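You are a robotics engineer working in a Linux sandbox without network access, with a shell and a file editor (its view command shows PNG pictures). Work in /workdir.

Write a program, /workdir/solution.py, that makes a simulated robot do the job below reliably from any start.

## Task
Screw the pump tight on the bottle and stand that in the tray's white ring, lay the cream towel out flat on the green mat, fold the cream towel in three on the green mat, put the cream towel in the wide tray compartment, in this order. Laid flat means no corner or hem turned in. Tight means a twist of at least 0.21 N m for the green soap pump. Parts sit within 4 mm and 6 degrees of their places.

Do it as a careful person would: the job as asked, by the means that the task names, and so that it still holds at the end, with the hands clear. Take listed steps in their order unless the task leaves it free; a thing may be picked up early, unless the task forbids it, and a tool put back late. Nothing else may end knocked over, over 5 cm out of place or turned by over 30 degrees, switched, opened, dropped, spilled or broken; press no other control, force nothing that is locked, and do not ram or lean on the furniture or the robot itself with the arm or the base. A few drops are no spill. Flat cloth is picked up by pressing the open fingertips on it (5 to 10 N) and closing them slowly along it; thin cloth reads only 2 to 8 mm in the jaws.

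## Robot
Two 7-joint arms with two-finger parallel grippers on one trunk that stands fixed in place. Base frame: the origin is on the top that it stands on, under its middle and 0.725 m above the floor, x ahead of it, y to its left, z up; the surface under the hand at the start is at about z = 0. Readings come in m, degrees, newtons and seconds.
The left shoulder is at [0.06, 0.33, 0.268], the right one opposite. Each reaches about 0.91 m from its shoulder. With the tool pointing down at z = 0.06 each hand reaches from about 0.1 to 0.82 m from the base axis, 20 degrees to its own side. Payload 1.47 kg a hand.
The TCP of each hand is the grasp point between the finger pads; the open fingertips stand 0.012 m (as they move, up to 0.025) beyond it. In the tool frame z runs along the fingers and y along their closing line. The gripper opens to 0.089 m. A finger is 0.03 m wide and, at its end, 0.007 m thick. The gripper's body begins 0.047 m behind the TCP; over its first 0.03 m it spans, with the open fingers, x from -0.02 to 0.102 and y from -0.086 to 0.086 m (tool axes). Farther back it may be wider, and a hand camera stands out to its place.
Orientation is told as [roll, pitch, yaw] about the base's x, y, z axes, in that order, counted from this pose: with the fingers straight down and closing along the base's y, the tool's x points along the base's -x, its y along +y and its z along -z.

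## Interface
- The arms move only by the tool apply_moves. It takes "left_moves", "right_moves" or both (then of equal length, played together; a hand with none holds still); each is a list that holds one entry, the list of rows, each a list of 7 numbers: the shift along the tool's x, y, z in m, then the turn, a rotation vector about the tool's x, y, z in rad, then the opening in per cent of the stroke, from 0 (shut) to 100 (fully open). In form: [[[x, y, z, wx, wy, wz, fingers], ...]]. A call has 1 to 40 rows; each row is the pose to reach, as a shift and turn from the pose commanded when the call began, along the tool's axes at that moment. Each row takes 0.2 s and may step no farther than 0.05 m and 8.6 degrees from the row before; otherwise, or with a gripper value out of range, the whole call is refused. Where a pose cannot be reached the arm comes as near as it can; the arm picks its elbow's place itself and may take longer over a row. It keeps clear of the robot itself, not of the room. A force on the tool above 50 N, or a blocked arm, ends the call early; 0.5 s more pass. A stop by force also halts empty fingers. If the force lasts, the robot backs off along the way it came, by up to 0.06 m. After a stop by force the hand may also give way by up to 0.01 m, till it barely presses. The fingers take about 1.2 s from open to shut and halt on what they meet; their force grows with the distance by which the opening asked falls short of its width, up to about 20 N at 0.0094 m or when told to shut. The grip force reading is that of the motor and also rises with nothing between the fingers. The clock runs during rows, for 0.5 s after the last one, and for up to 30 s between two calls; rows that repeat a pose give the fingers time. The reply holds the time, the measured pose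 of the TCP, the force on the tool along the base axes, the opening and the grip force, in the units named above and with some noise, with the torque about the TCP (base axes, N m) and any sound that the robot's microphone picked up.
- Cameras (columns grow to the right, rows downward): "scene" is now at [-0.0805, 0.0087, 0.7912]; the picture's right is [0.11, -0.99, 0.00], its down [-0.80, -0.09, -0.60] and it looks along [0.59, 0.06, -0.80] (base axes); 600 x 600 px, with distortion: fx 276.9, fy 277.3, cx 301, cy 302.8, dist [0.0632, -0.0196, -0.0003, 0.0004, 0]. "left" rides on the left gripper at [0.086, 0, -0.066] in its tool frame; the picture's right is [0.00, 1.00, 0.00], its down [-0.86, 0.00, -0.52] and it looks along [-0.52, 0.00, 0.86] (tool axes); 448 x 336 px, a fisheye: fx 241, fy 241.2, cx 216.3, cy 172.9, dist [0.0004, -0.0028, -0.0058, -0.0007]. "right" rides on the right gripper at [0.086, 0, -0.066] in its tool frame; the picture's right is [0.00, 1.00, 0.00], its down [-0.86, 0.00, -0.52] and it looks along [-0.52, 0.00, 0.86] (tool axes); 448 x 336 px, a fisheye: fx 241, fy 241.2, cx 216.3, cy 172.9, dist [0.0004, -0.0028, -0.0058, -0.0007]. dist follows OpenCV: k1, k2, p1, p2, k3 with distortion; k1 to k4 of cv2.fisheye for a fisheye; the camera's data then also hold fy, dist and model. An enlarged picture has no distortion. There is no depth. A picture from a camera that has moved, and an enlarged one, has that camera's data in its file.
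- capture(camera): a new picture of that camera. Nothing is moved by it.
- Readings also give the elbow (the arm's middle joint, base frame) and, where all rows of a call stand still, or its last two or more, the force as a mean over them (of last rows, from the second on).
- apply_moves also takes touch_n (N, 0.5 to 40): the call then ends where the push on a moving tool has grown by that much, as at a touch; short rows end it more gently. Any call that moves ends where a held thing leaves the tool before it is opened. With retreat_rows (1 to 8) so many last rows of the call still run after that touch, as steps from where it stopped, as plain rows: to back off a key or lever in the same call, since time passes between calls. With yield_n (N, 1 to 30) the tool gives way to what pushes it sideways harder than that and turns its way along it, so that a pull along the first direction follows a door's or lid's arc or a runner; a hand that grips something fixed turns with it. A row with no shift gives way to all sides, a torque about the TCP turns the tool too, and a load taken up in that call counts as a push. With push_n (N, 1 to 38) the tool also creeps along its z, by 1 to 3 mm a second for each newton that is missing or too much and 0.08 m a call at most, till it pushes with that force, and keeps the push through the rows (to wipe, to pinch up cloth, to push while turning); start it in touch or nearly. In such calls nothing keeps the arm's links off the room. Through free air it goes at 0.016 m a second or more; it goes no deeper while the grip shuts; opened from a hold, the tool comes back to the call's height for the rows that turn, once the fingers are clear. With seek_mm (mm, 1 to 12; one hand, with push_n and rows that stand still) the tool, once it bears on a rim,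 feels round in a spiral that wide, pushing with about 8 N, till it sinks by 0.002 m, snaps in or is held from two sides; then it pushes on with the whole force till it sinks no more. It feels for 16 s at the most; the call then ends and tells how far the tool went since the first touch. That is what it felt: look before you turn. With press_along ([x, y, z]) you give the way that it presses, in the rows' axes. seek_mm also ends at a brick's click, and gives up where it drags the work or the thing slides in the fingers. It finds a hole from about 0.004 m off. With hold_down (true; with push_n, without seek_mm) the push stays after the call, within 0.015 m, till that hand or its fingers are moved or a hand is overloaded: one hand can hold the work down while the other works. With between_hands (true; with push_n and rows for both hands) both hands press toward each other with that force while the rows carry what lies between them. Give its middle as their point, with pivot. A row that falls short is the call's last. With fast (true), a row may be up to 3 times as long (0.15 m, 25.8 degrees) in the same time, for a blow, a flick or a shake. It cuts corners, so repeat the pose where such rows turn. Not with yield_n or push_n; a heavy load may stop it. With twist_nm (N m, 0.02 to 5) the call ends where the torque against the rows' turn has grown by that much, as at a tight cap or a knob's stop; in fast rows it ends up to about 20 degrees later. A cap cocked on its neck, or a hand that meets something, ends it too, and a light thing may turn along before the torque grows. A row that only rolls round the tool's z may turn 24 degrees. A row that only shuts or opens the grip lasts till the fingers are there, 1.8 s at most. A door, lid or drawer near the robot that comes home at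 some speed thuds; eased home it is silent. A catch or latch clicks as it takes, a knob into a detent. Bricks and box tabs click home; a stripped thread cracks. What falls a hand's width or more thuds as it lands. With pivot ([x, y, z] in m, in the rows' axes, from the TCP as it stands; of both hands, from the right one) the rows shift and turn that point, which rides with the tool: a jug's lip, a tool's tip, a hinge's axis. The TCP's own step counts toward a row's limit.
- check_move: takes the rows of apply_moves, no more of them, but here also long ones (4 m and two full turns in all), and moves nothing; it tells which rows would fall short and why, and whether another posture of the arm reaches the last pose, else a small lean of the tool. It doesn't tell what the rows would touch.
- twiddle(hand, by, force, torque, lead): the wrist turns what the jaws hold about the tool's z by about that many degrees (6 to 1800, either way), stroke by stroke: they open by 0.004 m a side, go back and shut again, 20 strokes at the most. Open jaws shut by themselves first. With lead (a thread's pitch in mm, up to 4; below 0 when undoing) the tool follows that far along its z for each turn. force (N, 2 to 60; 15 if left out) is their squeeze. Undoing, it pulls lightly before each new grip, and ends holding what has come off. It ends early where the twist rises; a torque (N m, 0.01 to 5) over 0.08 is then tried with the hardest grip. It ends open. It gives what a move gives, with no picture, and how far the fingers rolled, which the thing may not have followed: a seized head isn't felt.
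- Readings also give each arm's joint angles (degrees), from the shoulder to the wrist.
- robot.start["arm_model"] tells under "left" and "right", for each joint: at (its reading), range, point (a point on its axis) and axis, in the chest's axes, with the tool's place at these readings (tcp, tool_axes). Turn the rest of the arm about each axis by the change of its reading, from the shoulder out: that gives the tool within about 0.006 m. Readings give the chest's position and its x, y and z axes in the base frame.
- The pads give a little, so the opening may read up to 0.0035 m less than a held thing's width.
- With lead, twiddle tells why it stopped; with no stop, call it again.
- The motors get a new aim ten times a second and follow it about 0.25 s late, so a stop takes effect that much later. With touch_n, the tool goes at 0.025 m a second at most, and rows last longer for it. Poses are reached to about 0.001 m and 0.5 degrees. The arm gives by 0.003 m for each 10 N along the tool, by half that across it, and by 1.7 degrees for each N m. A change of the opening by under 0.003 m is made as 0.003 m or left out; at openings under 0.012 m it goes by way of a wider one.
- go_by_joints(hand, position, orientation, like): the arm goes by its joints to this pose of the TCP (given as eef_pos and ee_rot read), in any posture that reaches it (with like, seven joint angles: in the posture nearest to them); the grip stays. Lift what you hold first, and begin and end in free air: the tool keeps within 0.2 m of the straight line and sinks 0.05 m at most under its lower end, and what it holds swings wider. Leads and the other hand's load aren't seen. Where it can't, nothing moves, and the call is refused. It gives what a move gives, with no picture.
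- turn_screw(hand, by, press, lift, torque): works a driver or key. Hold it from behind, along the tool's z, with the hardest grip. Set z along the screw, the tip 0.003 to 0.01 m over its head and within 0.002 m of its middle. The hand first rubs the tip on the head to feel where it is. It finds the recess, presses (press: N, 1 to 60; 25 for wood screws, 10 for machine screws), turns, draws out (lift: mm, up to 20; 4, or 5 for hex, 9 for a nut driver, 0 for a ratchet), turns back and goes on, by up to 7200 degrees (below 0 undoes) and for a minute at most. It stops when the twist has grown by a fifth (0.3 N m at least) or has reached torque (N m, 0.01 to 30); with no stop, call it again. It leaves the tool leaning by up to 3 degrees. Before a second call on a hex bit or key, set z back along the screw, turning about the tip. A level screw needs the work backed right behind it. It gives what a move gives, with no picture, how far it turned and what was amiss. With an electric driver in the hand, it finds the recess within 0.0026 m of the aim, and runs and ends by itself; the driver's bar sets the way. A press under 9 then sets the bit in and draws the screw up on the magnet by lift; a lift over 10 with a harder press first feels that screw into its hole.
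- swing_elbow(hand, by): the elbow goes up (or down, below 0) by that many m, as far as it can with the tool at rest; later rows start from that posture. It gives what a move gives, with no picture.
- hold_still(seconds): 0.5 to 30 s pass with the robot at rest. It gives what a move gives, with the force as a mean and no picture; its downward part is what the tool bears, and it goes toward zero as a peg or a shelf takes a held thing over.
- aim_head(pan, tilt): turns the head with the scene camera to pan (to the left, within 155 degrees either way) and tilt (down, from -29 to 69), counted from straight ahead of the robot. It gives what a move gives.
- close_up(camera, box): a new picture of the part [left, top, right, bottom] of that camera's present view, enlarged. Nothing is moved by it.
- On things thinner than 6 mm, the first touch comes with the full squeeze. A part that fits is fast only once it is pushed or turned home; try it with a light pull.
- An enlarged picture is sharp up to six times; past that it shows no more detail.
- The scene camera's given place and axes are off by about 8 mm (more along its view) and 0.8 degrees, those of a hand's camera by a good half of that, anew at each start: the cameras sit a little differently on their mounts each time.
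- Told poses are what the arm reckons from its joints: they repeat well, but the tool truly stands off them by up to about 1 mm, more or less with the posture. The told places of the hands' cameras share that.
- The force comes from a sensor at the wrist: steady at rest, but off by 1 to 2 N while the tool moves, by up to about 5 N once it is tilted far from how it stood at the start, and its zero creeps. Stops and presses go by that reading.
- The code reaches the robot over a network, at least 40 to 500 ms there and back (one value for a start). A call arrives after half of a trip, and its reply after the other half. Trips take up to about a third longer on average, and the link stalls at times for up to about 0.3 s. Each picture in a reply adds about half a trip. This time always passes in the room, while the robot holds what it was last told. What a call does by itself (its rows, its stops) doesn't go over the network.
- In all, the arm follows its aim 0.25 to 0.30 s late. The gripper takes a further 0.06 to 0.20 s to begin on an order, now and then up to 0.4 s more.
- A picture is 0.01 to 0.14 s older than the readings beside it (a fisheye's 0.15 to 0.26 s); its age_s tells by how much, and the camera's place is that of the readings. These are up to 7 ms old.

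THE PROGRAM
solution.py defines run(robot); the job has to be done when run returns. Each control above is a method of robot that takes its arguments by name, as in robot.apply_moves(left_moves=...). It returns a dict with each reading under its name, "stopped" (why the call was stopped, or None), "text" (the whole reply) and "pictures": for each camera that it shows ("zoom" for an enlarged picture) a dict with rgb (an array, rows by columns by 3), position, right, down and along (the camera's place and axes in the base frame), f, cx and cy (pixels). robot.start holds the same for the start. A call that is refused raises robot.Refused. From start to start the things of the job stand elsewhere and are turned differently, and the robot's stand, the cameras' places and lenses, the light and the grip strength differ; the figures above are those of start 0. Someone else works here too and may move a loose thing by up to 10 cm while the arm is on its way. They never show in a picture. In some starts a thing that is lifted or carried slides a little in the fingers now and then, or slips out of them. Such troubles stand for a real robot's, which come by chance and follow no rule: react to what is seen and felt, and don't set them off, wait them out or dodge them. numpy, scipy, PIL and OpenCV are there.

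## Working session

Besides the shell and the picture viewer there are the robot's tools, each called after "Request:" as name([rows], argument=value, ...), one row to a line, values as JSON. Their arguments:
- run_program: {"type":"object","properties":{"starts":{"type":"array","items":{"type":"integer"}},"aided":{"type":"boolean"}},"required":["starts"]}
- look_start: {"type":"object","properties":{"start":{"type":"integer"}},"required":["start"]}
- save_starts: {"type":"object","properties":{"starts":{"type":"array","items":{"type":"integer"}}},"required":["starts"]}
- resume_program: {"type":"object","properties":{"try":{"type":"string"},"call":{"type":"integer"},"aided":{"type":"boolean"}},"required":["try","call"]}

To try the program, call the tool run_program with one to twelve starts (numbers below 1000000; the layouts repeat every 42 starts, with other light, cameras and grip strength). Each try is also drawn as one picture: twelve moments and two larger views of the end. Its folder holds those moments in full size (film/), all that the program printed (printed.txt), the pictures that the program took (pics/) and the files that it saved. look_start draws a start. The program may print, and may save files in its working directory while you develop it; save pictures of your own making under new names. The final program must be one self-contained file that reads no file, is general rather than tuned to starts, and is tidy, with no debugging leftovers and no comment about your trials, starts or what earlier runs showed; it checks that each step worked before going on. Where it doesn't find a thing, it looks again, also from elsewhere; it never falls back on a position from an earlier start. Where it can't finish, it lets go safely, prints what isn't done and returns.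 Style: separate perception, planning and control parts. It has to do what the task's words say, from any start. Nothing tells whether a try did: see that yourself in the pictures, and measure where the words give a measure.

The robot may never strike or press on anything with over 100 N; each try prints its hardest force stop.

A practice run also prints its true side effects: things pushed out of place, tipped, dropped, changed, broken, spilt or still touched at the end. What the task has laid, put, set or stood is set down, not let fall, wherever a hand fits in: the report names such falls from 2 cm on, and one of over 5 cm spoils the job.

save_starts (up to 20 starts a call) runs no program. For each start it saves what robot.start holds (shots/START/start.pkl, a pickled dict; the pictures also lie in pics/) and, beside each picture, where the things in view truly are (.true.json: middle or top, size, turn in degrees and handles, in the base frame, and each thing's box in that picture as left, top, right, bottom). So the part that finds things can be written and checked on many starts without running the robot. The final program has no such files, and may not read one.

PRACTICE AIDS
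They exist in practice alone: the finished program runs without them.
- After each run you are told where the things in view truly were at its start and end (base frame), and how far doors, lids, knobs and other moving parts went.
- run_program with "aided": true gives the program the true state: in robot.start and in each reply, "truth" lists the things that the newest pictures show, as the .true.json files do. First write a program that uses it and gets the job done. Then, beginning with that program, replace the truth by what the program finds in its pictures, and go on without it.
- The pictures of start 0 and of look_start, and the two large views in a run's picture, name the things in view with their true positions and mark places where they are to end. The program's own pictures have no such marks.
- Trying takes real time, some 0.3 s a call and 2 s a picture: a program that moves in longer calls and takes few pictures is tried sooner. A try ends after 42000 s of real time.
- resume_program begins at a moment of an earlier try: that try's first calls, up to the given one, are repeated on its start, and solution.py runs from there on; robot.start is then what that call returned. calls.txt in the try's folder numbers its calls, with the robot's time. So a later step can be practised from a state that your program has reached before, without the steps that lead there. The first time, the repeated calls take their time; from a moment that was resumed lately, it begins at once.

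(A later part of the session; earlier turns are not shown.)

```bash
cd /workdir && cat src/21_scene.py src/24_towel_see.py src/30_arm.py
```

```text
# ---------------------------------------------------------------- perception: the mat, the tray and the cameras

MAT_SIZE = np.array([0.5, 0.4])
TRAY_SIZE = np.array([0.26, 0.32])
TRAY_HEIGHT = 0.02
TRAY_FLOOR = 0.005
MOUNT_ERROR = {"scene": (0.008, 0.014), "left": (0.0045, 0.008), "right": (0.0045, 0.008)}
ARM_ERROR = (0.0005, 0.001)


def find_rectangle(pictures, size, height, inside, outside):
    """The rectangle that best parts one surface from those around it, and the share of it that was seen."""
    cell, votes = 0.005, 0.0
    for picture in pictures:
        view = TopView(picture, [0.35, 0.0], 0.8, cell, height)
        votes = votes + np.float32(view.kind == inside) - np.float32(np.isin(view.kind, outside))
    votes = np.clip(votes, -1, 1).astype(np.float32)
    offsets = np.stack(np.indices((141, 141)), -1) * cell - 0.35
    found = []
    for yaw in range(0, 180, 3):
        depth = Box([0, 0], yaw, size).distance(offsets)
        shape = np.float32(depth < 0) - np.float32((depth >= 0) & (depth < 0.03))
        score = cv2.filter2D(votes, -1, shape, borderType=cv2.BORDER_CONSTANT)
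        found.append((score.max(), yaw, np.unravel_index(score.argmax(), score.shape)))
    _, yaw, peak = max(found)
    box = Box(view.place(peak), yaw, size)
    return box, float(np.mean(votes[box.distance(view.points) < 0]))


def sides(box):
    """Middle, outward normal and length of each side."""
    return [(box.centre + sign * normal * depth / 2, sign * normal, length) for sign in (1, -1)
            for normal, depth, length in ((box.along, *box.size), (box.across, *box.size[::-1]))]


def edge_points(picture, middle, normal, length, reach, inside, outside):
    """Points along a side, within `reach` of it, where one surface gives way to another."""
    along = np.linspace(-0.5, 0.5, 31)[:, None, None] * (length - 0.035) * np.cross(UP, normal)
    across = np.linspace(-1, 1, 61)[:, None] * (reach + 0.008) * normal
    grid = middle + along + across
    colours = sum(picture.sample(grid + np.cross(UP, normal) * shift) for shift in (-0.003, 0, 0.003)) / 3
    kind, span, points = picture.surfaces(colours), int(round(30 * 0.008 / (reach + 0.008))), []
    for row, kinds, line in zip(colours, kind, grid):
        fit = np.cumsum(kinds == inside) - np.cumsum(np.isin(kinds, outside))
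        k = int(np.mean(np.flatnonzero(fit == fit.max())))
        if not span <= k < len(row) - span:
            continue
        before, after = slice(k - span, k - span // 2), slice(k + span // 2 + 1, k + span + 1)
        if np.all(kinds[before] == inside) and np.all(np.isin(kinds[after], outside)):
            a, b = row[before].mean(0), row[after].mean(0)
            share = (row[k - span:k + span + 1] - b) @ (a - b) / ((a - b) @ (a - b))
            points.append(line[k - span] + (line[1] - line[0]) * (share.sum() - 0.5))
    return np.array(points).reshape(-1, 3)


def corrected(picture, mount, error):
    """The picture with its camera shifted and turned by an error that is given in the mount's axes."""
    change = Rotation.from_rotvec(mount @ error[3:]).as_matrix()
    return picture.placed(picture.position + mount @ error[:3], change @ picture.axes)


def calibrate(shots, mat):
    """Fits the mat's place and each camera's mounting error to the mat's edges in (camera, mount, picture) shots."""
    cameras = list(MOUNT_ERROR)
    spread = np.concatenate([[0.05, 0.05, 5.0]] + [np.repeat(MOUNT_ERROR[c], 3) for c in cameras]
                            + [np.repeat(ARM_ERROR, 3)] * len(shots))

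    def unpack(x):
        x = x * spread
        errors = x[3:].reshape(-1, 6)
        placed = [corrected(picture, mount, errors[cameras.index(camera)] + errors[3 + i])
                  for i, (camera, mount, picture) in enumerate(shots)]
        return Box(mat.centre[:2] + x[:2], mat.yaw + x[2], mat.size), dict(zip(cameras, errors)), placed

    def misses(x, rays):
        box, _, placed = unpack(x)
        out = [x]
        for picture, seen in zip(placed, rays):
            for (middle, normal, _), ray in zip(sides(box), seen):
                plane = unit(np.cross(middle - picture.position, np.cross(UP, normal)))
                miss = ray @ picture.axes.T @ plane / 0.0012
                out.append(miss / (1 + miss ** 2 / 4) ** 0.35)
        return np.concatenate(out)

    x = np.zeros(len(spread))
    for reach in (0.035, 0.012, 0.006):
        box, _, placed = unpack(x)
        rays = [[unit(edge_points(p, *side, reach, MAT, [TABLE]) - p.position) @ p.axes for side in sides(box)]
                for p in placed]
        x = optimize.least_squares(misses, x, args=(rays,), max_nfev=12).x
    return unpack(x)[:2]


def refine_tray(pictures, tray):
    """Fits the tray to its outline, which is the top of a wall seen from within and the foot of one seen from outside."""
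    for reach in (0.016, 0.006):
        rows, misses = [np.diag([0.02, 0.02, 0.002])], [np.zeros(3)]
        for picture, (middle, normal, length) in itertools.product(pictures, sides(tray)):
            height = 0.0 if (picture.position - middle) @ normal > 0 else TRAY_HEIGHT
            points = edge_points(picture, middle + UP * height, normal, length - 0.02, reach, TRAY, [MAT, TABLE])
            lever = np.cross(points - tray.centre, normal)[:, 2]
            rows.append(np.column_stack([np.tile(normal[:2], (len(points), 1)), lever]))
            misses.append((points - middle) @ normal)
        rows, misses = np.vstack(rows), np.concatenate(misses)
        step = optimize.least_squares(lambda x: rows @ x - misses, np.zeros(3), loss="soft_l1", f_scale=0.001).x
        tray = Box(tray.centre[:2] + step[:2], tray.yaw + np.degrees(step[2]), tray.size)
    return tray


# ---------------------------------------------------------------- perception: the towel

class Corner:
    """A point of the towel's outline; `inward` is the bearing that halves its angle."""

    def __init__(self, point, inward, angle=90.0, fault=0.0, index=0):
        self.point, self.inward, self.angle, self.fault, self.index = at_height(point, 0.0), inward, angle, fault, index

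    def hem(self, sense):
        """The way in which the outline leaves the corner: forwards (1) or backwards (-1)."""
        return heading(self.inward - sense * self.angle / 2)


def fit_line(points):
    """Middle, direction and roughness of the line through level points."""
    middle = points.mean(0)
    _, spread, axes = np.linalg.svd(points[:, :2] - middle[:2], full_matrices=False)
    direction = at_height(axes[0], 0.0)
    return middle, direction * np.sign(direction @ (points[-1] - points[0])), spread[1] / np.sqrt(len(points))


class Outline:
    """The towel as seen from above: the share of its area that shows, its counter-clockwise outline and the corners on that."""

    STEP = 0.002

    def __init__(self, picture, centre, radius, hidden=None, height=0.004):
        self.view = view = TopView(picture, centre, radius, 0.0015, height)
        self.share, self.points, self.corners, self.mask = 0.0, np.zeros((0, 3)), [], np.zeros(view.kind.shape, bool)
        hues = picture.hues(cv2.GaussianBlur(view.colours, (0, 0), 1.0)) - HUES[TOWEL]
        bright = view.colours.max(-1) > 24
        cloth = bright & (hues[..., 0] > -0.19) & (hues[..., 0] < 0.12) & (np.abs(hues[..., 1] + 0.015) < 0.095)
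        unseen = ~cloth & ~np.isin(view.kind, (MAT, TABLE, TRAY))
        if hidden is not None:
            unseen |= hidden(view.points)
            cloth &= ~unseen
        self.unseen = ndimage.binary_opening(unseen, iterations=4)
        labels, count = ndimage.label(ndimage.binary_opening(cloth, iterations=2))
        if not count:
            return
        cloth = labels == 1 + np.argmax(np.bincount(labels.ravel())[1:])
        hull = cv2.fillConvexPoly(np.zeros(cloth.shape, np.uint8), cv2.convexHull(np.argwhere(cloth)[:, ::-1].copy()), 1)
        self.mask = ndimage.binary_fill_holes(ndimage.binary_closing(cloth | (hull.astype(bool) & self.unseen), iterations=2))
        border = max(cv2.findContours(self.mask.astype(np.uint8), cv2.RETR_EXTERNAL, cv2.CHAIN_APPROX_NONE)[0], key=len)
        self.share = self.mask.sum() * view.cell ** 2 / TOWEL_SIZE.prod()
        if self.share > 0.01:
            self._trace(view.place(border[:, 0, ::-1]) * [1, 1, 0])
            self._find_corners()

    def _trace(self, points):
        points = ndimage.gaussian_filter1d(points, 1.0, axis=0, mode="wrap")
        if np.cross(points, np.roll(points, -1, 0))[:, 2].sum() < 0:
            points = points[::-1]
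        run = np.r_[0, np.cumsum(np.linalg.norm(np.diff(points, axis=0), axis=1))]
        self.points = np.stack([np.interp(np.arange(0, run[-1], self.STEP), run, p) for p in points.T], 1)

    def section(self, first, last):
        return self.points[np.arange(first, first + (last - first) % len(self.points) + 1) % len(self.points)]

    def _find_corners(self):
        ahead, behind = (np.roll(self.points, -k, 0) - self.points for k in (12, -12))
        angles = np.degrees(np.arctan2(np.cross(ahead, behind)[:, 2], np.sum(ahead * behind, 1))) % 360
        doubtful = ndimage.binary_dilation(self.unseen, iterations=5).astype(np.float32)
        for i in np.flatnonzero((angles == ndimage.minimum_filter1d(angles, 17, mode="wrap")) & (angles < 140)):
            (a, back, rough_a), (b, on, rough_b) = fit_line(self.section(i - 20, i - 3)[::-1]), fit_line(self.section(i + 3, i + 20))
            angle = (bearing(back) - bearing(on)) % 360
            tip = self.points[i]
            meeting = a + back * np.cross(b - a, on)[2] / (np.cross(back, on)[2] + 1e-9)
            blunt = min(np.linalg.norm(meeting - tip), 0.02)
            fault = np.sqrt(((angle - 87) / 24) ** 2 + (rough_a ** 2 + rough_b ** 2) / 0.0016 ** 2 + (blunt / 0.007) ** 2)
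            fault += 3 * self.view.at(doubtful, self.section(i - 6, i + 6)).max()
            point = meeting if blunt < 0.006 else tip
            self.corners.append(Corner(point, bearing(on) + angle / 2, angle, fault, i))

    def best_corners(self):
        """Corners in the order in which they are likely to be the towel's own: clean, and standing out."""
        middle = self.points.mean(0)
        return sorted(self.corners, key=lambda c: c.fault - 8 * np.linalg.norm(c.point - middle))

    def nearest(self, point, within):
        near = [c for c in self.corners if np.linalg.norm(c.point - at_height(point, 0)) < within]
        return min(near, key=lambda c: np.linalg.norm(c.point - at_height(point, 0)) + 0.004 * c.fault, default=None)

    def long_sides(self):
        """Pairs of corners with a whole long hem lying open between them, the cleanest first."""
        pairs = []
        for a, b in itertools.permutations(self.corners, 2):
            chord, hem = b.point - a.point, self.section(a.index, b.index)
            length, bow = np.linalg.norm(chord), np.abs(np.cross(hem - a.point, unit(chord))[:, 2]).max()
            if abs(length - TOWEL_SIZE[0] + 0.01) < 0.04 and bow < 0.05 and len(hem) * self.STEP < TOWEL_SIZE[0] + 0.035:
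                pairs.append((a.fault + b.fault + 30 * bow, a, b))
        return sorted(pairs, key=lambda pair: pair[0])

    def flaps(self):
        """Where the towel lies doubled along its diagonal: the notch, and for both flaps their tip and far corner."""
        tips = [c for c in self.corners if c.fault < 1.6]
        for a, b in sorted(itertools.permutations(tips, 2), key=lambda pair: pair[0].fault + pair[1].fault):
            chord, hem = b.point - a.point, self.section(a.index, b.index)
            depth = np.cross(unit(chord), hem - a.point)[:, 2]
            notch = hem[depth.argmax()]
            arms = np.linalg.norm(notch - a.point) + np.linalg.norm(notch - b.point)
            if 0.13 < np.linalg.norm(chord) < 0.3 and depth.max() > 0.025 and len(hem) * self.STEP < arms + 0.015:
                return notch, [(tip, self.far_end(tip.point, notch - tip.point)) for tip in (a, b)]
        return None

    def far_end(self, start, way):
        """The end of the towel that lies farthest from a point, roughly in a given direction."""
        offsets = self.points - start
        index = int(np.argmax(np.linalg.norm(offsets, axis=1) + offsets @ unit(way)))
        tip = self.points[index]
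        body = self.view.points[self.mask] * [1, 1, 0]
        inward = bearing(body[np.linalg.norm(body - tip, axis=1) < 0.06].mean(0) - tip)
        corner = self.nearest(tip, 0.012)
        return corner if corner and corner.fault < 1.6 else Corner(tip, inward, 60.0, 3.0, index)

    def rectangle(self):
        """The rectangle that fits the outline, its length first and pointing to the left."""
        (x, y), size, yaw = cv2.minAreaRect(self.points[:, :2].astype(np.float32) * 1000)
        box = Box([x / 1000, y / 1000], yaw, np.array(size) / 1000)
        for _ in range(3):
            local = box.local(self.points)
            excess = np.abs(local) - box.size / 2
            axis, rows = excess.argmax(1), np.arange(len(local))
            sign = np.sign(local[rows, axis])
            slopes = np.zeros((len(local), 5))
            slopes[rows, axis], slopes[rows, 2 + axis] = sign, 0.5
            slopes[:, 4] = -sign * np.where(axis == 0, local[:, 1], -local[:, 0])
            step = optimize.least_squares(lambda s: slopes @ s - excess.max(1), np.zeros(5), loss="soft_l1", f_scale=0.003).x
            box = Box(box.world(*step[:2]), box.yaw + np.degrees(step[4]), box.size + step[2:4])
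        yaw = box.yaw + (90 if box.size[1] > box.size[0] else 0)
        return Box(box.centre, 90 + wrap(yaw - 90, 180), np.sort(box.size)[::-1])

    def tips(self, box):
        """The points of the outline that stand out farthest towards a box's corners, in the order of these."""
        tips = []
        for corner in box.corners():
            way = unit(np.sign(box.local(corner)) @ [box.along, box.across])
            index = int(np.argmax(self.points @ way))
            found = self.nearest(self.points[index], 0.008)
            tips.append(Corner(found.point if found else self.points[index], bearing(-way), index=index))
        return tips

    def shortfall(self, box):
        """How far the worst place of a box's outline is from the towel's."""
        rim = np.linspace(box.corners(), np.roll(box.corners(), 1, 0), 12).reshape(-1, 1, 3)
        return np.linalg.norm(rim - self.points, axis=-1).min(1).max()

    def differs(self, later):
        """Whether a later view from the same camera shows the towel elsewhere."""
        changed = (self.mask ^ later.mask) & ~ndimage.binary_dilation(self.unseen | later.unseen, iterations=4)
        return ndimage.binary_erosion(changed, iterations=3).sum() * self.view.cell ** 2 > 3e-4


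def hem_strength(picture, start, way):
    """How plainly a hem runs on across the cloth from a point, within some degrees of a direction."""
    light = np.log(cv2.GaussianBlur(picture.rgb.astype(np.float32), (0, 0), 1.0).sum(-1) + 10)
    along, across = np.arange(0.007, 0.04, 0.001)[:, None, None], np.arange(-0.009, 0.0091, 0.0005)[:, None]
    strengths = []
    for yaw in bearing(way) + np.arange(-12, 13, 3):
        strip = picture.sample(at_height(start, 0.008) + along * heading(yaw) + across * heading(yaw + 90), light)
        slope = ndimage.gaussian_filter1d(ndimage.uniform_filter1d(strip, 7, axis=0), 2.0, axis=1, order=1)
        strengths.append(np.abs(np.median(slope, axis=0))[6:-6].max())
    return max(strengths)


# ---------------------------------------------------------------- planning: the arms

# Balls that cover the right arm: (link, x, y, z, radius), from the shoulder with all joints at zero.
ARM_BALLS = np.array([
    (0, 0, 0, -0.235, 0.060), (0, 0, 0, -0.160, 0.052), (1, 0, 0, -0.080, 0.052), (1, 0, 0, 0.000, 0.058),
    (2, 0, 0.085, 0.000, 0.055), (2, 0, 0.080, 0.105, 0.052), (2, 0, 0, 0.130, 0.055), (2, 0, 0, 0.210, 0.050),
    (3, 0.045, 0, 0.285, 0.062), (4, 0.050, -0.085, 0.293, 0.052), (4, -0.010, -0.075, 0.385, 0.050),
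    (4, -0.025, 0, 0.420, 0.050), (4, -0.025, 0, 0.490, 0.046), (5, -0.025, -0.050, 0.555, 0.042),
    (5, -0.025, -0.055, 0.635, 0.044), (6, -0.025, 0.010, 0.635, 0.048), (6, -0.101, 0, 0.635, 0.048),
    (6, -0.101, 0, 0.705, 0.044)])
# Balls that cover a gripper and its camera: (x, y, z, radius) in the tool frame.
HAND_BALLS = np.array([
    (0, 0, -0.125, 0.040), (0, 0, -0.075, 0.030), (0.048, 0, -0.095, 0.022), (0.084, 0, -0.073, 0.024),
    (0, 0.050, -0.062, 0.022), (0, -0.050, -0.062, 0.022), (0, 0.025, -0.020, 0.017), (0, -0.025, -0.020, 0.017)])
BALL_RADII = np.r_[ARM_BALLS[:, 4], HAND_BALLS[:, 3]]
KEPT_RADII = BALL_RADII + 0.017 * (np.arange(len(BALL_RADII)) < 4)          # as the other arm has to keep off them
FIRST_HAND_BALL = len(ARM_BALLS)
FIRST_WRIST_BALL = FIRST_HAND_BALL - 4
FIRST_ELBOW_BALL = 8
# The head's pole with its bracket: (x, y, z, radius).
POLE_BALLS = np.array([(0, 0, 0.03, 0.045), (0, 0, 0.09, 0.04), (0.04, 0, 0.125, 0.026)]
                      + [(-0.01 - 0.17 * z, 0, z, 0.028) for z in np.arange(0.18, 0.7, 0.05)]
                      + [(-0.13, 0, 0.78, 0.09)])
READY_POSTURE = np.radians([0, -32, 0, 118, 0, 94, 0])
REST_POSTURE = np.radians([0, -32, 0, 100, 0, 40, 0])


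def ball_gaps(a, radii_a, b, radii_b):
    """Smallest gap between two sets of balls; the leading axes are batches."""
    distance = np.linalg.norm(a[..., :, None, :] - b[..., None, :, :], axis=-1)
    return (distance - radii_a[:, None] - radii_b[None, :]).min(axis=(-1, -2))


class Arm:
    """Kinematics of one arm. Every method works on a batch of joint vectors."""

    def __init__(self, start, hand):
        model = start["arm_model"][hand]
        chest, origin = np.array(start["chest axes"]).T, np.array(start["chest position"])
        self.hand = hand
        self.limits = np.radians(model["range"])
        self.balls_at_zero = np.zeros((len(ARM_BALLS), 3))
        self._describe(np.array(model["point"]) @ chest.T + origin, np.array(model["axis"]) @ chest.T,
                       chest @ model["tcp"] + origin, chest @ np.array(model["tool_axes"]).T)
        tcp, axes, points, directions, _ = self.forward(-np.radians([model["at"]]))
        self._describe(points[0], directions[0], tcp[0], axes[0])
        self.shoulder = self.points[0]
        self.balls_at_zero = self.shoulder + ARM_BALLS[:, 1:4] * [1, -SIDE[hand], 1]

    def _describe(self, points, directions, tcp, axes):
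        self.points, self.directions, self.tcp = points, unit(directions), tcp
        self.axes = Rotation.from_matrix(axes).as_matrix()
        self.cross = np.array([np.cross(np.eye(3), d) for d in self.directions])

    def forward(self, q):
        """TCP, tool axes, joint points, joint axes and the frames of the links."""
        rotation, shift = np.tile(np.eye(3), (len(q), 1, 1)), np.zeros((len(q), 3))
        points, directions, frames = [], [], []
        for i, k in enumerate(self.cross):
            frames.append((rotation, shift))
            points.append(rotation @ self.points[i] + shift)
            directions.append(rotation @ self.directions[i])
            angle = q[:, i, None, None]
            rotation = rotation @ (np.eye(3) + np.sin(angle) * k + (1 - np.cos(angle)) * (k @ k))
            shift = points[-1] - rotation @ self.points[i]
        return rotation @ self.tcp + shift, rotation @ self.axes, np.stack(points, 1), np.stack(directions, 1), frames

    def balls(self, q):
        tcp, axes, _, _, frames = self.forward(q)
        arm = [frames[int(link)][0] @ centre + frames[int(link)][1]
               for link, centre in zip(ARM_BALLS[:, 0], self.balls_at_zero)]
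        hand = tcp[:, None] + HAND_BALLS[:, :3] @ axes.transpose(0, 2, 1)
        return np.concatenate([np.stack(arm, 1), hand], 1)

    def solve(self, q, position, axes, rounds):
        """Least joint motion from q towards a pose; gives the joints and the miss that is left."""
        for _ in range(rounds):
            tcp, now, points, directions, _ = self.forward(q)
            spin = Rotation.from_matrix(axes @ now.transpose(0, 2, 1)).as_rotvec()
            error = np.concatenate([position - tcp, 0.25 * spin], 1)
            jacobian = np.concatenate([np.cross(directions, tcp[:, None] - points), 0.25 * directions], 2)
            gram = jacobian.transpose(0, 2, 1) @ jacobian + 2e-4 * np.eye(6)
            change = (jacobian @ np.linalg.solve(gram, error[..., None]))[..., 0]
            q = q + change / np.maximum(1.0, np.abs(change).max(1, keepdims=True) / 0.5)
        return q, np.linalg.norm(error, axis=1)

    def postures(self, positions, axes):
        """Postures with the elbow swung variously for each pose, and the pose that each belongs to."""
        swings = np.radians([-100, -70, -40, -15, 15, 40, 70, 100])
        owner = np.repeat(np.arange(len(positions)), len(swings))
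        swing = np.tile(swings, len(positions))
        positions, axes = positions[owner], axes[owner]
        wrist = positions - 0.2 * axes[:, :, 2] - self.shoulder
        sense = self.directions[0, 2]
        azimuth = np.arctan2(wrist[:, 1], wrist[:, 0])
        roll = np.arctan2(axes[:, 1, 0], axes[:, 0, 0]) - azimuth
        far = np.clip((np.linalg.norm(wrist[:, :2], axis=1) - 0.3) / 0.35, 0, 1)
        q = np.stack([sense * (azimuth + swing * (1 - 0.7 * far)), -0.6 + 1.2 * far, -sense * swing * 0.8,
                      2.3 - 1.5 * far, 0 * far, 1.3 + 0 * far, -sense * wrap(roll, 2 * np.pi)], 1)
        q, miss = self.solve(q, positions, axes, 24)
        q = wrap(q, 2 * np.pi)
        good = (miss < 1e-3) & (self.room_in_joints(q) > 0.03) & (np.abs(q[:, 4]) < 2.6)
        return q[good], owner[good]

    def room_in_joints(self, q):
        room = np.minimum(q - self.limits[:, 0], self.limits[:, 1] - q)
        return np.minimum(room.min(1), q[:, 3] - 0.12)

    def clearance(self, balls):
        """Smallest gap of the arm to itself, the pole and the table."""
        radii, elbow, wrist, hand = BALL_RADII, FIRST_ELBOW_BALL, FIRST_WRIST_BALL, FIRST_HAND_BALL
        gaps = [ball_gaps(balls[:, wrist:], radii[wrist:], balls[:, :elbow], radii[:elbow]),
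                ball_gaps(balls[:, hand:], radii[hand:], balls[:, elbow:wrist + 2], radii[elbow:wrist + 2]) + 0.01,
                ball_gaps(balls[:, 4:], radii[4:], POLE_BALLS[:, :3], POLE_BALLS[:, 3]),
                (balls[:, 4:hand, 2] - radii[4:hand]).min(1) - 0.01,
                (balls[:, hand:-2, 2] - radii[hand:-2]).min(1) + 0.005]
        return np.min(gaps, axis=0)
```

```bash
cd /workdir && cat src/35_plan.py src/37_cloth_plan.py src/40_rig.py
```

```text
# ---------------------------------------------------------------- planning: motions

class Room:
    """Where the arms may go: low over the known work area only, and clear of the things in it."""

    SAFE_HEIGHT = 0.36
    LOW_HEIGHT = 0.05

    def __init__(self):
        self.mat = self.tray = None
        self.things = {}

    def floor(self, point):
        """The point on the tray's floor or on the table that lies under a point."""
        return at_height(point, TRAY_FLOOR if self.tray.distance(point) < 0 else 0.0)

    def gap(self, balls, ignore=()):
        centres, radii = balls[:, 4:], BALL_RADII[4:]
        x, y, z = centres[..., 0], centres[..., 1], centres[..., 2] - radii
        within = np.minimum(0.62 - np.abs(y) - radii, 0.95 - x - radii)
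        low = np.minimum(np.minimum(0.43 - x - radii, x - radii + 0.17), z - self.LOW_HEIGHT)
        if self.mat is not None:
            off = self.mat.distance(centres)
            low = np.maximum(low, np.maximum(0.06 - off, np.minimum(0.11 - off - radii, z - self.LOW_HEIGHT)))
        if self.tray is not None:
            near = 0.33 - self.tray.distance(centres) - radii
            low = np.maximum(low, near)
            if abs(self.tray.centre[1]) > 0.25:
                within = np.where(y * self.tray.centre[1] > 0, np.maximum(within, near), within)
        gaps = [within.min(1), np.maximum(low, z - self.SAFE_HEIGHT).min(1)]
        if self.tray is not None:
            gaps.append(np.maximum(self.tray.distance(centres) - radii, z - 0.015)[:, :-2].min(1))
        for name, thing in self.things.items():
            if name not in ignore:
                gaps.append(ball_gaps(centres, radii, thing[:, :3], thing[:, 3]))
        return np.min(gaps, axis=0)


class Plan:
    """One chosen way through a script: its number, its poses and the joints along them; `stops` ties these together."""

    def __init__(self, index, poses, joints, merit, counts):
        self.index, self.poses, self.joints, self.merit = index, poses, joints, merit
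        self.stops = np.cumsum([0] + counts)


class Planner:
    """Chooses among scripts (lists of tool poses) by rehearsing them on the model of the arms."""

    def __init__(self, start, room):
        self.arms = {hand: Arm(start, hand) for hand in HANDS}
        self.room = room

    @staticmethod
    def _counts(*script_sets):
        return [max(steps_between(s[i], s[i + 1], 0.07, 16.0) for scripts in script_sets for s in scripts)
                for i in range(len(script_sets[0][0]) - 1)]

    def _rehearse(self, hand, scripts, counts, now, from_here, costs, ignore, other):
        """Feasible runs of the scripts, best first: script numbers, joints, balls and merits."""
        arm = self.arms[hand]
        paths = [s[:1] + [pose for a, b, n in zip(s, s[1:], counts) for pose in interpolate(a, b, n)] for s in scripts]
        positions = np.array([[pose[0] for pose in path] for path in paths])
        axes = np.array([[pose[1] for pose in path] for path in paths])
        if from_here:
            q, owner = np.tile(now, (len(scripts), 1)), np.arange(len(scripts))
        else:
            q, owner = arm.postures(positions[:, 0], axes[:, 0])
        other_balls = None if other is None else self.arms[OTHER[hand]].balls(other[None])[0]
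        joints, balls = np.zeros((len(q), 0, 7)), np.zeros((len(q), 0, len(BALL_RADII), 3))
        ease = np.tile([1.0, 1.0], (len(q), 1))
        for k in range(positions.shape[1]):
            if not len(q):
                break
            q, miss = arm.solve(q, positions[owner, k], axes[owner, k], 4 if k else 8)
            b = arm.balls(q)
            gap = np.minimum(arm.clearance(b), self.room.gap(b, ignore))
            if other_balls is not None:
                gap = np.minimum(gap, ball_gaps(b, BALL_RADII, other_balls, KEPT_RADII))
            if k or not from_here:
                ease = np.minimum(ease, np.stack([gap, arm.room_in_joints(q)], 1))
            keep = (miss < 0.004) & (ease[:, 0] > 0) & (ease[:, 1] > 0.01)
            joints, balls = np.concatenate([joints, q[:, None]], 1)[keep], np.concatenate([balls, b[:, None]], 1)[keep]
            q, owner, ease = q[keep], owner[keep], ease[keep]
        if not len(q):
            return owner, joints, balls, np.zeros(0)
        merit = (40 * np.minimum(ease[:, 0], 0.035) + 3 * np.minimum(ease[:, 1], 0.35)
                 + 4 * np.minimum(balls[:, :, FIRST_ELBOW_BALL, 2].min(1), 0.52)
                 - 0.12 * np.linalg.norm(joints[:, 0] - now, axis=1) - np.asarray(costs)[owner])
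        order = np.argsort(-merit)
        return owner[order], joints[order], balls[order], merit[order]

    def one(self, hand, scripts, now, costs=None, from_here=False, ignore=()):
        """Plans for one hand, best first, while the other arm stays where it is."""
        costs = np.zeros(len(scripts)) if costs is None else costs
        counts = self._counts(scripts)
        owner, joints, _, merit = self._rehearse(hand, scripts, counts, now[hand], from_here, costs, ignore, now[OTHER[hand]])
        return [Plan(int(i), scripts[i], q, m, counts) for i, q, m in zip(owner, joints, merit)]

    def both(self, scripts, now, costs=None, from_here=(), ignore=()):
        """The best pair of plans for both hands moving together, or None."""
        counts = self._counts(*scripts.values())
        runs = {}
        for hand in HANDS:
            cost = np.zeros(len(scripts[hand])) if costs is None else costs[hand]
            run = self._rehearse(hand, scripts[hand], counts, now[hand], hand in from_here, cost, ignore, None)
            if not len(run[0]):
                return None
            spread = np.argsort([np.sum(run[0][:i] == script) for i, script in enumerate(run[0])], kind="stable")
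            runs[hand] = [part[spread[:36]] for part in run]
        left, right = runs["left"], runs["right"]
        first = FIRST_ELBOW_BALL
        outer = slice(first, None)
        gaps = np.array([ball_gaps(b[None, :, outer], BALL_RADII[outer], right[2][:, :, outer], BALL_RADII[outer]).min(1)
                         for b in left[2]])
        for hand, shape in (("left", (-1, 1)), ("right", (1, -1))):
            base = runs[OTHER[hand]][2][0, 0, :first]
            gaps = np.minimum(gaps, ball_gaps(runs[hand][2], BALL_RADII, base, BALL_RADII[:first]).min(1).reshape(shape))
        merit = np.where(gaps > 0, left[3][:, None] + right[3][None, :] + 60 * np.minimum(gaps, 0.04), -np.inf)
        best = np.unravel_index(np.argmax(merit), merit.shape)
        if not np.isfinite(merit[best]):
            return None
        return {hand: Plan(int(runs[hand][0][i]), scripts[hand][runs[hand][0][i]], runs[hand][1][i], merit[best], counts)
                for hand, i in zip(HANDS, best)}

    def swing_gap(self, hand, start, goal, other, ignore=()):
        """Smallest gap on the way when all joints go evenly from one posture to another."""
        arm = self.arms[hand]
        balls = arm.balls(np.linspace(start, goal, 24)[1:-1])
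        other_balls = self.arms[OTHER[hand]].balls(other[None])[0]
        return min(arm.clearance(balls).min(), self.room.gap(balls, ignore).min(),
                   ball_gaps(balls, BALL_RADII, other_balls, BALL_RADII).min())

    def route(self, hand, goal, now, ignore=(), detour=False):
        """Postures that lead to the goal posture: straight if that is clear, else by a higher way, else none."""
        arm, start, other = self.arms[hand], now[hand], now[OTHER[hand]]
        if not detour and self.swing_gap(hand, start, goal, other, ignore) > 0.012:
            return [goal]
        ends = np.array([start, goal])
        tcp, axes = arm.forward(ends)[:2]
        raised, _ = arm.solve(ends, np.column_stack([tcp[:, :2], np.maximum(tcp[:, 2] + 0.05, 0.36)]), axes, 12)
        raised = np.where(arm.room_in_joints(raised)[:, None] > 0, raised, ends)
        rests = [np.r_[READY_POSTURE[:6], roll] for roll in (0.0, np.clip(start[6], -2, 2), np.clip(goal[6], -2, 2))]
        routes = [] if detour else [[], [raised[0]], [raised[1]], [raised[0], raised[1]]]
        routes += [[rest] for rest in rests] + [[raised[0], rest, raised[1]] for rest in rests]
        gaps = np.array([min(self.swing_gap(hand, a, b, other, ignore) for a, b in zip([start] + stops, stops + [goal]))
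                         for stops in routes])
        best = np.argmax(np.minimum(gaps, 0.015) - 0.001 * np.array([len(stops) for stops in routes]))
        return routes[best] + [goal] if gaps[best] > min(0.0, self.swing_gap(hand, start, start, other, ignore)) - 0.003 else []

    def legs(self, hand, start, goal):
        """Postures on the even way from one to another, so many that the tool goes fairly straight between them."""
        for count in range(1, 6):
            way = self.arms[hand].forward(np.linspace(start, goal, 8 * count + 1))[0]
            parts = [way[8 * k:8 * k + 9] for k in range(count)]
            if all(np.linalg.norm(part - np.linspace(part[0], part[-1], 9), axis=1).max() < 0.16
                   and part[:, 2].min() > part[[0, -1], 2].min() - 0.035 for part in parts):
                break
        return np.linspace(start, goal, count + 1)[1:]

    def reachable(self, hand, plans, now):
        """The best of the plans to whose beginning there is a route, or None."""
        return next((plan for plan in plans[:1] + plans[1:24:4] if self.route(hand, plan.joints[0], now)), None)


# ---------------------------------------------------------------- planning: the towel

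PINCH_HEIGHT = 0.02
FINGER_REACH = 0.025            # of the shut fingers beyond the TCP
HOVER_HEIGHT = 0.12
LAY_HEIGHT = 0.034
HANG_HEIGHT = 0.52
# Ways of pinching a corner: how far in from its tip, the fingers' turn against the line that halves it, their opening.
WIDE_PINCH = (0.025, 0, 0.071)
SMALL_PINCH = (0.02, 0, 0.045)
TIP_PINCH = (0.014, 90, 0.05)


def choose_site(room):
    """Where the flat towel fits best: on the mat, off the tray and the pole, its length across the robot."""
    ticks = np.linspace(-0.5, 0.5, 17)
    rim = np.array([(a, b) for a in ticks for b in ticks if 0.5 in (abs(a), abs(b))]) * TOWEL_SIZE
    u, v = np.meshgrid(np.arange(-0.15, 0.151, 0.005), np.arange(-0.15, 0.151, 0.005))
    centres = room.mat.world(u.ravel(), v.ravel())
    choices = []
    for yaw in 90 + wrap(room.mat.yaw, 90) + np.array([0, -5, 5, -10, 10]):
        shape = Box([0, 0], yaw, TOWEL_SIZE)
        outline = centres[:, None] + shape.world(rim[:, 0], rim[:, 1])
        margins = [(-room.mat.distance(outline).max(1), 1.0, 0.02), (room.tray.distance(outline).min(1) - 0.005, 2.0, 0.02),
                   (shape.distance(-centres) - 0.05, 2.0, 0.02)]
        merit = -sum(weight * np.maximum(wish - margin, 0) ** 2 for margin, weight, wish in margins)
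        merit -= 0.004 * np.sum((centres[:, :2] - [0.4, 0.0]) ** 2, axis=1) + 2e-6 * abs(yaw - 90)
        choices.append((merit.max(), Box(centres[merit.argmax()], yaw, TOWEL_SIZE)))
    return max(choices, key=lambda choice: choice[0])[1]


class Pinch:
    """A way of pinching the cloth at a point; `outlet` is the bearing in which the cloth leaves the fingers."""

    def __init__(self, point, outlet, twist, lean, opening, cost):
        self.point, self.outlet, self.twist, self.lean, self.opening, self.cost = point, outlet, twist, lean, opening, cost
        self.axes = tool(outlet + twist, lean)

    def pose(self, height):
        tip = at_height(self.point, self.point[2] + height - PINCH_HEIGHT + 0.015 * abs(np.sin(np.radians(self.lean))))
        return tip - self.axes[:, 2] * PINCH_HEIGHT, self.axes

    def approach(self):
        return [self.pose(HOVER_HEIGHT), self.pose(PINCH_HEIGHT)]

    def held(self, position, outlet, lean=(0.0, 0.0)):
        """The pose that holds the cloth at a position with its outlet turned to a bearing."""
        return position, tool(outlet + self.twist, *lean)


class Way:
    """A script that begins with a pinch."""

    def __init__(self, pinch, poses, cost):
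        self.pinch, self.poses, self.cost = pinch, pinch.approach() + poses, pinch.cost + cost


def fingers_clear(room, point, yaw, opening):
    """Whether the open fingertips can land at a point without meeting the tray's walls or the pole."""
    tips = Box(point, yaw, [0.034, opening + 0.03])
    spots = tips.world(*np.meshgrid(np.linspace(-0.5, 0.5, 3) * tips.size[0], np.linspace(-0.5, 0.5, 7) * tips.size[1]))
    gaps = room.tray.distance(spots)
    return (gaps.min() > 0.004 or gaps.max() < -0.012) and np.linalg.norm(spots[..., :2], axis=-1).min() > 0.055


def corner_pinches(room, corner, style, count=2, leaning=(0, 25, -25)):
    """The better ways of pinching a corner."""
    (least, twist, opening), places = style, []
    for more, extra in itertools.product((0.0, 0.01, 0.025, 0.045, 0.075), (0, -20, 20, -45, 45, 90)):
        point = corner.point + heading(corner.inward) * (least + more)
        if fingers_clear(room, point, corner.inward + twist + extra, opening):
            places.append((60 * more + abs(extra) / 30, room.floor(point), twist + extra))
    return [Pinch(point, corner.inward, twist + flip, lean, opening, cost + abs(lean) / 20)
            for cost, point, twist in sorted(places, key=lambda place: place[0])[:count]
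            for flip in (0, 180) for lean in leaning]


def leans(hand, point):
    """Leans (angle, bearing) worth trying at a point: outwards for reach, inwards near the arm's own foot."""
    offset = point - [0.06, 0.33 * SIDE[hand], 0.07]
    if np.linalg.norm(offset[:2]) < 0.32 and np.linalg.norm(offset) < 0.45:
        return [(0, 0), (25, 180), (45, 180)]
    if np.linalg.norm(offset) > 0.55:
        return [(0, 0), (25, bearing(offset)), (50, bearing(offset))]
    return [(0, 0)] * 3


def trail_ways(site, hand, pinches):
    """Lifting the towel by one point and drawing it down again, so that its lowest corner lies out on the mat."""
    aside = site.along * SIDE[hand]
    tail, outlet = site.centre - aside * 0.07, bearing(-aside)
    points = [tail + UP * HANG_HEIGHT, tail + aside * 0.08 + UP * 0.44, tail + aside * 0.25 + UP * 0.31,
              tail + aside * 0.27 + UP * 0.2, tail + aside * 0.27 + UP * 0.06]
    return [Way(pinch, [pinch.pose(0.2)] + [pinch.held(point, outlet + slack, leans(hand, point)[k]) for point in points],
                abs(slack) / 120 + 0.1 * k) for pinch in pinches for slack in (0, -60, 60, -120, 120) for k in range(3)]


def lay_ways(site, hand, pinches, span, drop, sense):
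    """Holding the towel up by two points `span` apart and laying it down, drawn along `sense` times x."""
    aside, onward = site.along * SIDE[hand], -site.across * sense
    end = site.centre + aside * span / 2 + onward * (drop / 2 - 0.014)
    start = end - onward * (drop + 0.02)
    outlet = bearing(-aside - onward * (0.9 if drop > 0.22 else 0.3))
    middle = site.centre + aside * 0.15 + UP * (drop + 0.09)
    points = [middle, middle + aside * (span / 2 - 0.15), start + UP * (drop + 0.04), start + onward * 0.07 + UP * (drop - 0.02),
              end - onward * 0.04 + UP * (LAY_HEIGHT + 0.012), end + UP * LAY_HEIGHT]
    return [Way(pinch, [pinch.pose(0.07)] + [pinch.held(point, outlet + slack, leans(hand, point)[k]) for point in points],
                abs(slack) / 40 + 0.2 * k) for pinch in pinches for slack in (0, -30, 30, -70, 70) for k in range(3)]


def fold_ways(pinches, out, reach):
    """Turning a flap over: its edge lies towards `out`, and the pinched point goes `reach` the other way."""
    ways = []
    for pinch, tip_over in itertools.product(pinches, VAR["tip"]):
        poses = []
        for angle in (25, 60, 90, 120, 155, 180):
            share, rise = (1 - np.cos(np.radians(angle))) / 2, np.sin(np.radians(angle)) * 0.36 * reach
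            axes = turn(np.cross(out, UP), tip_over * angle / 180) @ pinch.axes
            tips = pinch.point - out * reach * share + UP * (rise + 0.004 + angle / 180 * (0.009 + tip_over / 7000))
            poses.append((tips - axes[:, 2] * FINGER_REACH, axes))
        ways.append(Way(pinch, poses + [(poses[-1][0] - axes[:, 2] * 0.05 + UP * 0.03, axes)], (70 - tip_over) / 35))
    return ways


def smoothing_strokes(outline):
    """Lists of strokes (from, by, bearing of the fingers, opening) that draw the outline out to the towel's full size."""
    tips, choices = outline.tips(outline.rectangle()), []
    for a, b in (tips[:2], tips[2:]):
        full = Box((a.point + b.point) / 2, bearing(b.point - a.point), TOWEL_SIZE)
        bow = np.median(full.local(outline.section(a.index, b.index))[:, 1])
        full = Box(full.world(0, TOWEL_SIZE[1] / 2 + bow / 2), full.yaw, TOWEL_SIZE)
        strokes = [(tip.point + heading(tip.inward) * 0.02, corner - tip.point, tip.inward, 0.015)
                   for tip, corner in zip(outline.tips(full), full.corners()) if (tip.point - corner) @ heading(tip.inward) > 0.006]
        for u, v, normal in [(u, side, side * full.across) for u in (-0.4, 0, 0.4) for side in (1, -1)] + [(s, 0, s * full.along) for s in (1, -1)]:
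            offsets = outline.points - full.world(*np.array([u, v]) * TOWEL_SIZE / 2)
            lack = -(offsets[np.abs(np.cross(offsets, normal)[:, 2]) < 0.015] @ normal).max(initial=-0.1)
            if 0.006 < lack < 0.1:
                strokes.append((full.world(*np.array([u, v]) * TOWEL_SIZE / 2) - normal * (lack + 0.016), normal * lack, bearing(normal), 0.06))
        choices.append((np.mean(np.minimum(np.abs(full.distance(outline.points)), 0.01)), strokes))
    return [sorted(strokes, key=lambda stroke: -np.linalg.norm(stroke[1])) for _, strokes in sorted(choices, key=lambda c: c[0])]


def stroke_ways(room, start, shift, yaw, opening):
    """Pressing on the cloth and drawing it along."""
    ways = []
    for twist, lean in itertools.product(range(0, 360, 30), (0, 25, -25, 45, -45)):
        if all(fingers_clear(room, point, yaw + twist, opening) for point in (start, start + shift)):
            skew = abs(wrap(twist, 180))
            press = Pinch(start, yaw, twist, lean, opening if skew < 20 else 0.015, skew / 60 + abs(lean) / 25)
            ways.append(Way(press, [(press.pose(height)[0] + shift, press.axes) for height in (PINCH_HEIGHT, 0.08)], 0.0))
    return ways


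def compartment(tray):
    return Box(tray.world(*COMPARTMENT_IN_TRAY), tray.yaw + 90, COMPARTMENT_SIZE[::-1])


def stow_ways(room, packet, style):
    """Taking the folded towel by one end, carrying it to the tray and drawing it down into the compartment."""
    (inset, twist, opening), place, ways = style, compartment(room.tray), []
    drop = packet.size[0] - inset
    for end, flip, lean in itertools.product((1, -1), (0, 180), (0, 25, -25)):
        point, outlet = packet.world(end * (packet.size[0] / 2 - inset), 0), bearing(-end * packet.along)
        if not fingers_clear(room, point, outlet + twist, opening):
            continue
        pinch = Pinch(point, outlet, twist + flip, lean, opening, abs(lean) / 20)
        top = packet.world(-end * 0.06, 0, drop + 0.09)
        for sense, tilt in itertools.product((1, -1), (0, 25, -25, 45)):
            onward = place.along * sense
            last = place.centre + onward * (packet.size[0] / 2 - inset) + UP * (TRAY_FLOOR + LAY_HEIGHT + 0.006)
            first = at_height(last - onward * (drop + 0.012), TRAY_FLOOR + drop + 0.035)
            points = [first + UP * 0.05, first, first + onward * 0.06 - UP * 0.05, last - onward * 0.035 + UP * 0.018, last, last + UP * 0.1]
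            axes = tool(bearing(-onward) + pinch.twist, tilt, bearing(-onward))
            ways.append(Way(pinch, [pinch.pose(0.05), (top, pinch.axes)] + [(p, axes) for p in points], abs(tilt - 10) / 50))
    return ways


# ---------------------------------------------------------------- control

def percent(opening):
    return float(np.clip(100 * opening / STROKE, 0, 100))


def tip_reach(opening):
    """How far the fingertips stand beyond the TCP."""
    return float(np.interp(opening, [0, 0.03, 0.058, 0.08, 0.089], [0.025, 0.0245, 0.0215, 0.0160, 0.012]))


class Rig:
    """The robot, commanded in the base frame."""

    def __init__(self, robot, planner):
        self.robot, self.planner = robot, planner
        self.reply = robot.start
        self.grip = {hand: 100.0 if self.gap(hand) > 0.02 else 0.0 for hand in HANDS}

    def pose(self, hand):
        return np.array(self.reply[hand + "_eef_pos"]), axes_from_reading(self.reply[hand + "_ee_rot"])

    def gap(self, hand):
        return self.reply[hand + "_finger_gap"]

    def holds(self, hand):
        return self.grip[hand] == 0 and self.gap(hand) > 0.0015

    def force(self, hand):
        return np.array(self.reply[hand + "_force"])

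    def torque(self, hand):
        return np.array(self.reply[hand + "_wrist_torque"])

    def joints(self):
        return {hand: np.radians(self.reply[hand + "_joint angles"]) for hand in HANDS}

    def stopped(self):
        return self.reply["stopped"] or ""

    def lost_hold(self):
        return "left the tool" in self.stopped()

    def fell_short(self):
        return "out of reach" in self.reply["text"]

    def aim_head(self, pan, tilt):
        self.reply = self.robot.aim_head(pan=pan, tilt=tilt)

    def wait(self, seconds):
        self.reply = self.robot.hold_still(seconds=seconds)

    def send(self, rows, **options):
        """Plays rows that are given in the tool frames; False if the call ended early."""
        self.reply = self.robot.apply_moves(**{hand + "_moves": [r] for hand, r in rows.items()}, **options)
        for hand, r in rows.items():
            self.grip[hand] = r[-1][6]
        return not (self.stopped() or self.fell_short())

    def _rows(self, hand, poses, grip):
        origin, axes = self.pose(hand)
        return [[*map(float, axes.T @ (p - origin)), *map(float, Rotation.from_matrix(axes.T @ r).as_rotvec()), grip]
                for p, r in poses]

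    def follow(self, scripts, step=0.04, step_angle=7.5, grips=None, rest=0, **options):
        """Takes each hand through its list of poses, together; False if they didn't get through."""
        ways = {hand: [self.pose(hand)] + list(poses) for hand, poses in scripts.items()}
        counts = [max(steps_between(way[i], way[i + 1], step, step_angle) for way in ways.values())
                  for i in range(len(next(iter(scripts.values()))))]
        tracks = {hand: [pose for a, b, n in zip(way, way[1:], counts) for pose in interpolate(a, b, n)] + way[-1:] * rest
                  for hand, way in ways.items()}
        grips = {**self.grip, **(grips or {})}
        for first in range(0, sum(counts) + rest, 40):
            if not self.send({hand: self._rows(hand, track[first:first + 40], grips[hand])
                              for hand, track in tracks.items()}, **options):
                return False
        return True

    def move(self, hand, *poses, grip=None, **options):
        return self.follow({hand: poses}, grips=None if grip is None else {hand: grip}, **options)

    def carry(self, hand, *poses, **options):
        """Moves a hand that must get through, and must keep what it holds."""
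        if not self.move(hand, *poses, **options):
            raise Mishap(self.stopped() or "a pose was out of reach")

    def shift(self, hand, offset, **options):
        position, axes = self.pose(hand)
        return self.move(hand, (position + offset, axes), **options)

    def set_fingers(self, hands, *grips, **options):
        """Opens or shuts through the given openings (per cent) with the tools at rest."""
        return self.send({hand: [[0.0] * 6 + [float(g)] for g in grips] for hand in hands}, **options)

    def in_reach(self, scripts):
        """Whether the robot itself expects to get through these poses."""
        rows = {hand + "_moves": [self._rows(hand, poses, self.grip[hand])] for hand, poses in scripts.items()}
        try:
            return "fall short" not in self.robot.check_move(**rows)["text"]
        except self.robot.Refused:
            return True

    def _swing(self, hand, posture):
        for q in self.planner.legs(hand, self.joints()[hand], posture):
            tcp, axes = self.planner.arms[hand].forward(q[None])[:2]
            try:
                self.reply = self.robot.go_by_joints(hand=hand, position=tcp[0].tolist(), like=np.degrees(q).tolist(),
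                                                     orientation=reading_from_axes(axes[0]).tolist())
            except self.robot.Refused:
                return False
            if self.stopped():
                raise Mishap(self.stopped())
        return True

    def swing_to(self, hand, posture, ignore=()):
        """Goes by the joints to a posture, in free air."""
        if np.abs(posture - self.joints()[hand]).max() < 0.02:
            return True
        for detour in (False, True):
            route = self.planner.route(hand, posture, self.joints(), ignore, detour)
            if not route or all(self._swing(hand, q) for q in route):
                return bool(route)
        return False

    def begin(self, hand, plans, ignore=(), check=True):
        """Brings the hand to the first pose of the best plan that it can go through with, and gives that plan."""
        for plan in plans[:1] + plans[1:24:4]:
            if self.swing_to(hand, plan.joints[0], ignore):
                if not check or len(plan.poses) == 1 or self.in_reach({hand: plan.poses[1:]}):
                    return plan
        raise Mishap(f"the {hand} arm finds no way")

    def rest(self, hand):
        return self.swing_to(hand, REST_POSTURE)

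    def settle(self, hand):
        """Lets the hand stand for as long as its camera lags."""
        self.set_fingers([hand], self.grip[hand])

    def set_down(self, hand, lowest=0.02):
        """Lowers what a hand holds until it meets something, lets go and lifts the hand."""
        if self.holds(hand):
            position, axes = self.pose(hand)
            self.move(hand, (at_height(position, lowest), axes), step=0.003, touch_n=2.5)
        self.set_fingers([hand], 50, 100)
        position, axes = self.pose(hand)
        if position[2] < 0.2:
            back = position - axes[:, 2] * 0.06
            self.move(hand, (back, axes), (at_height(back, max(back[2], 0.22)), axes), step=0.03)
```

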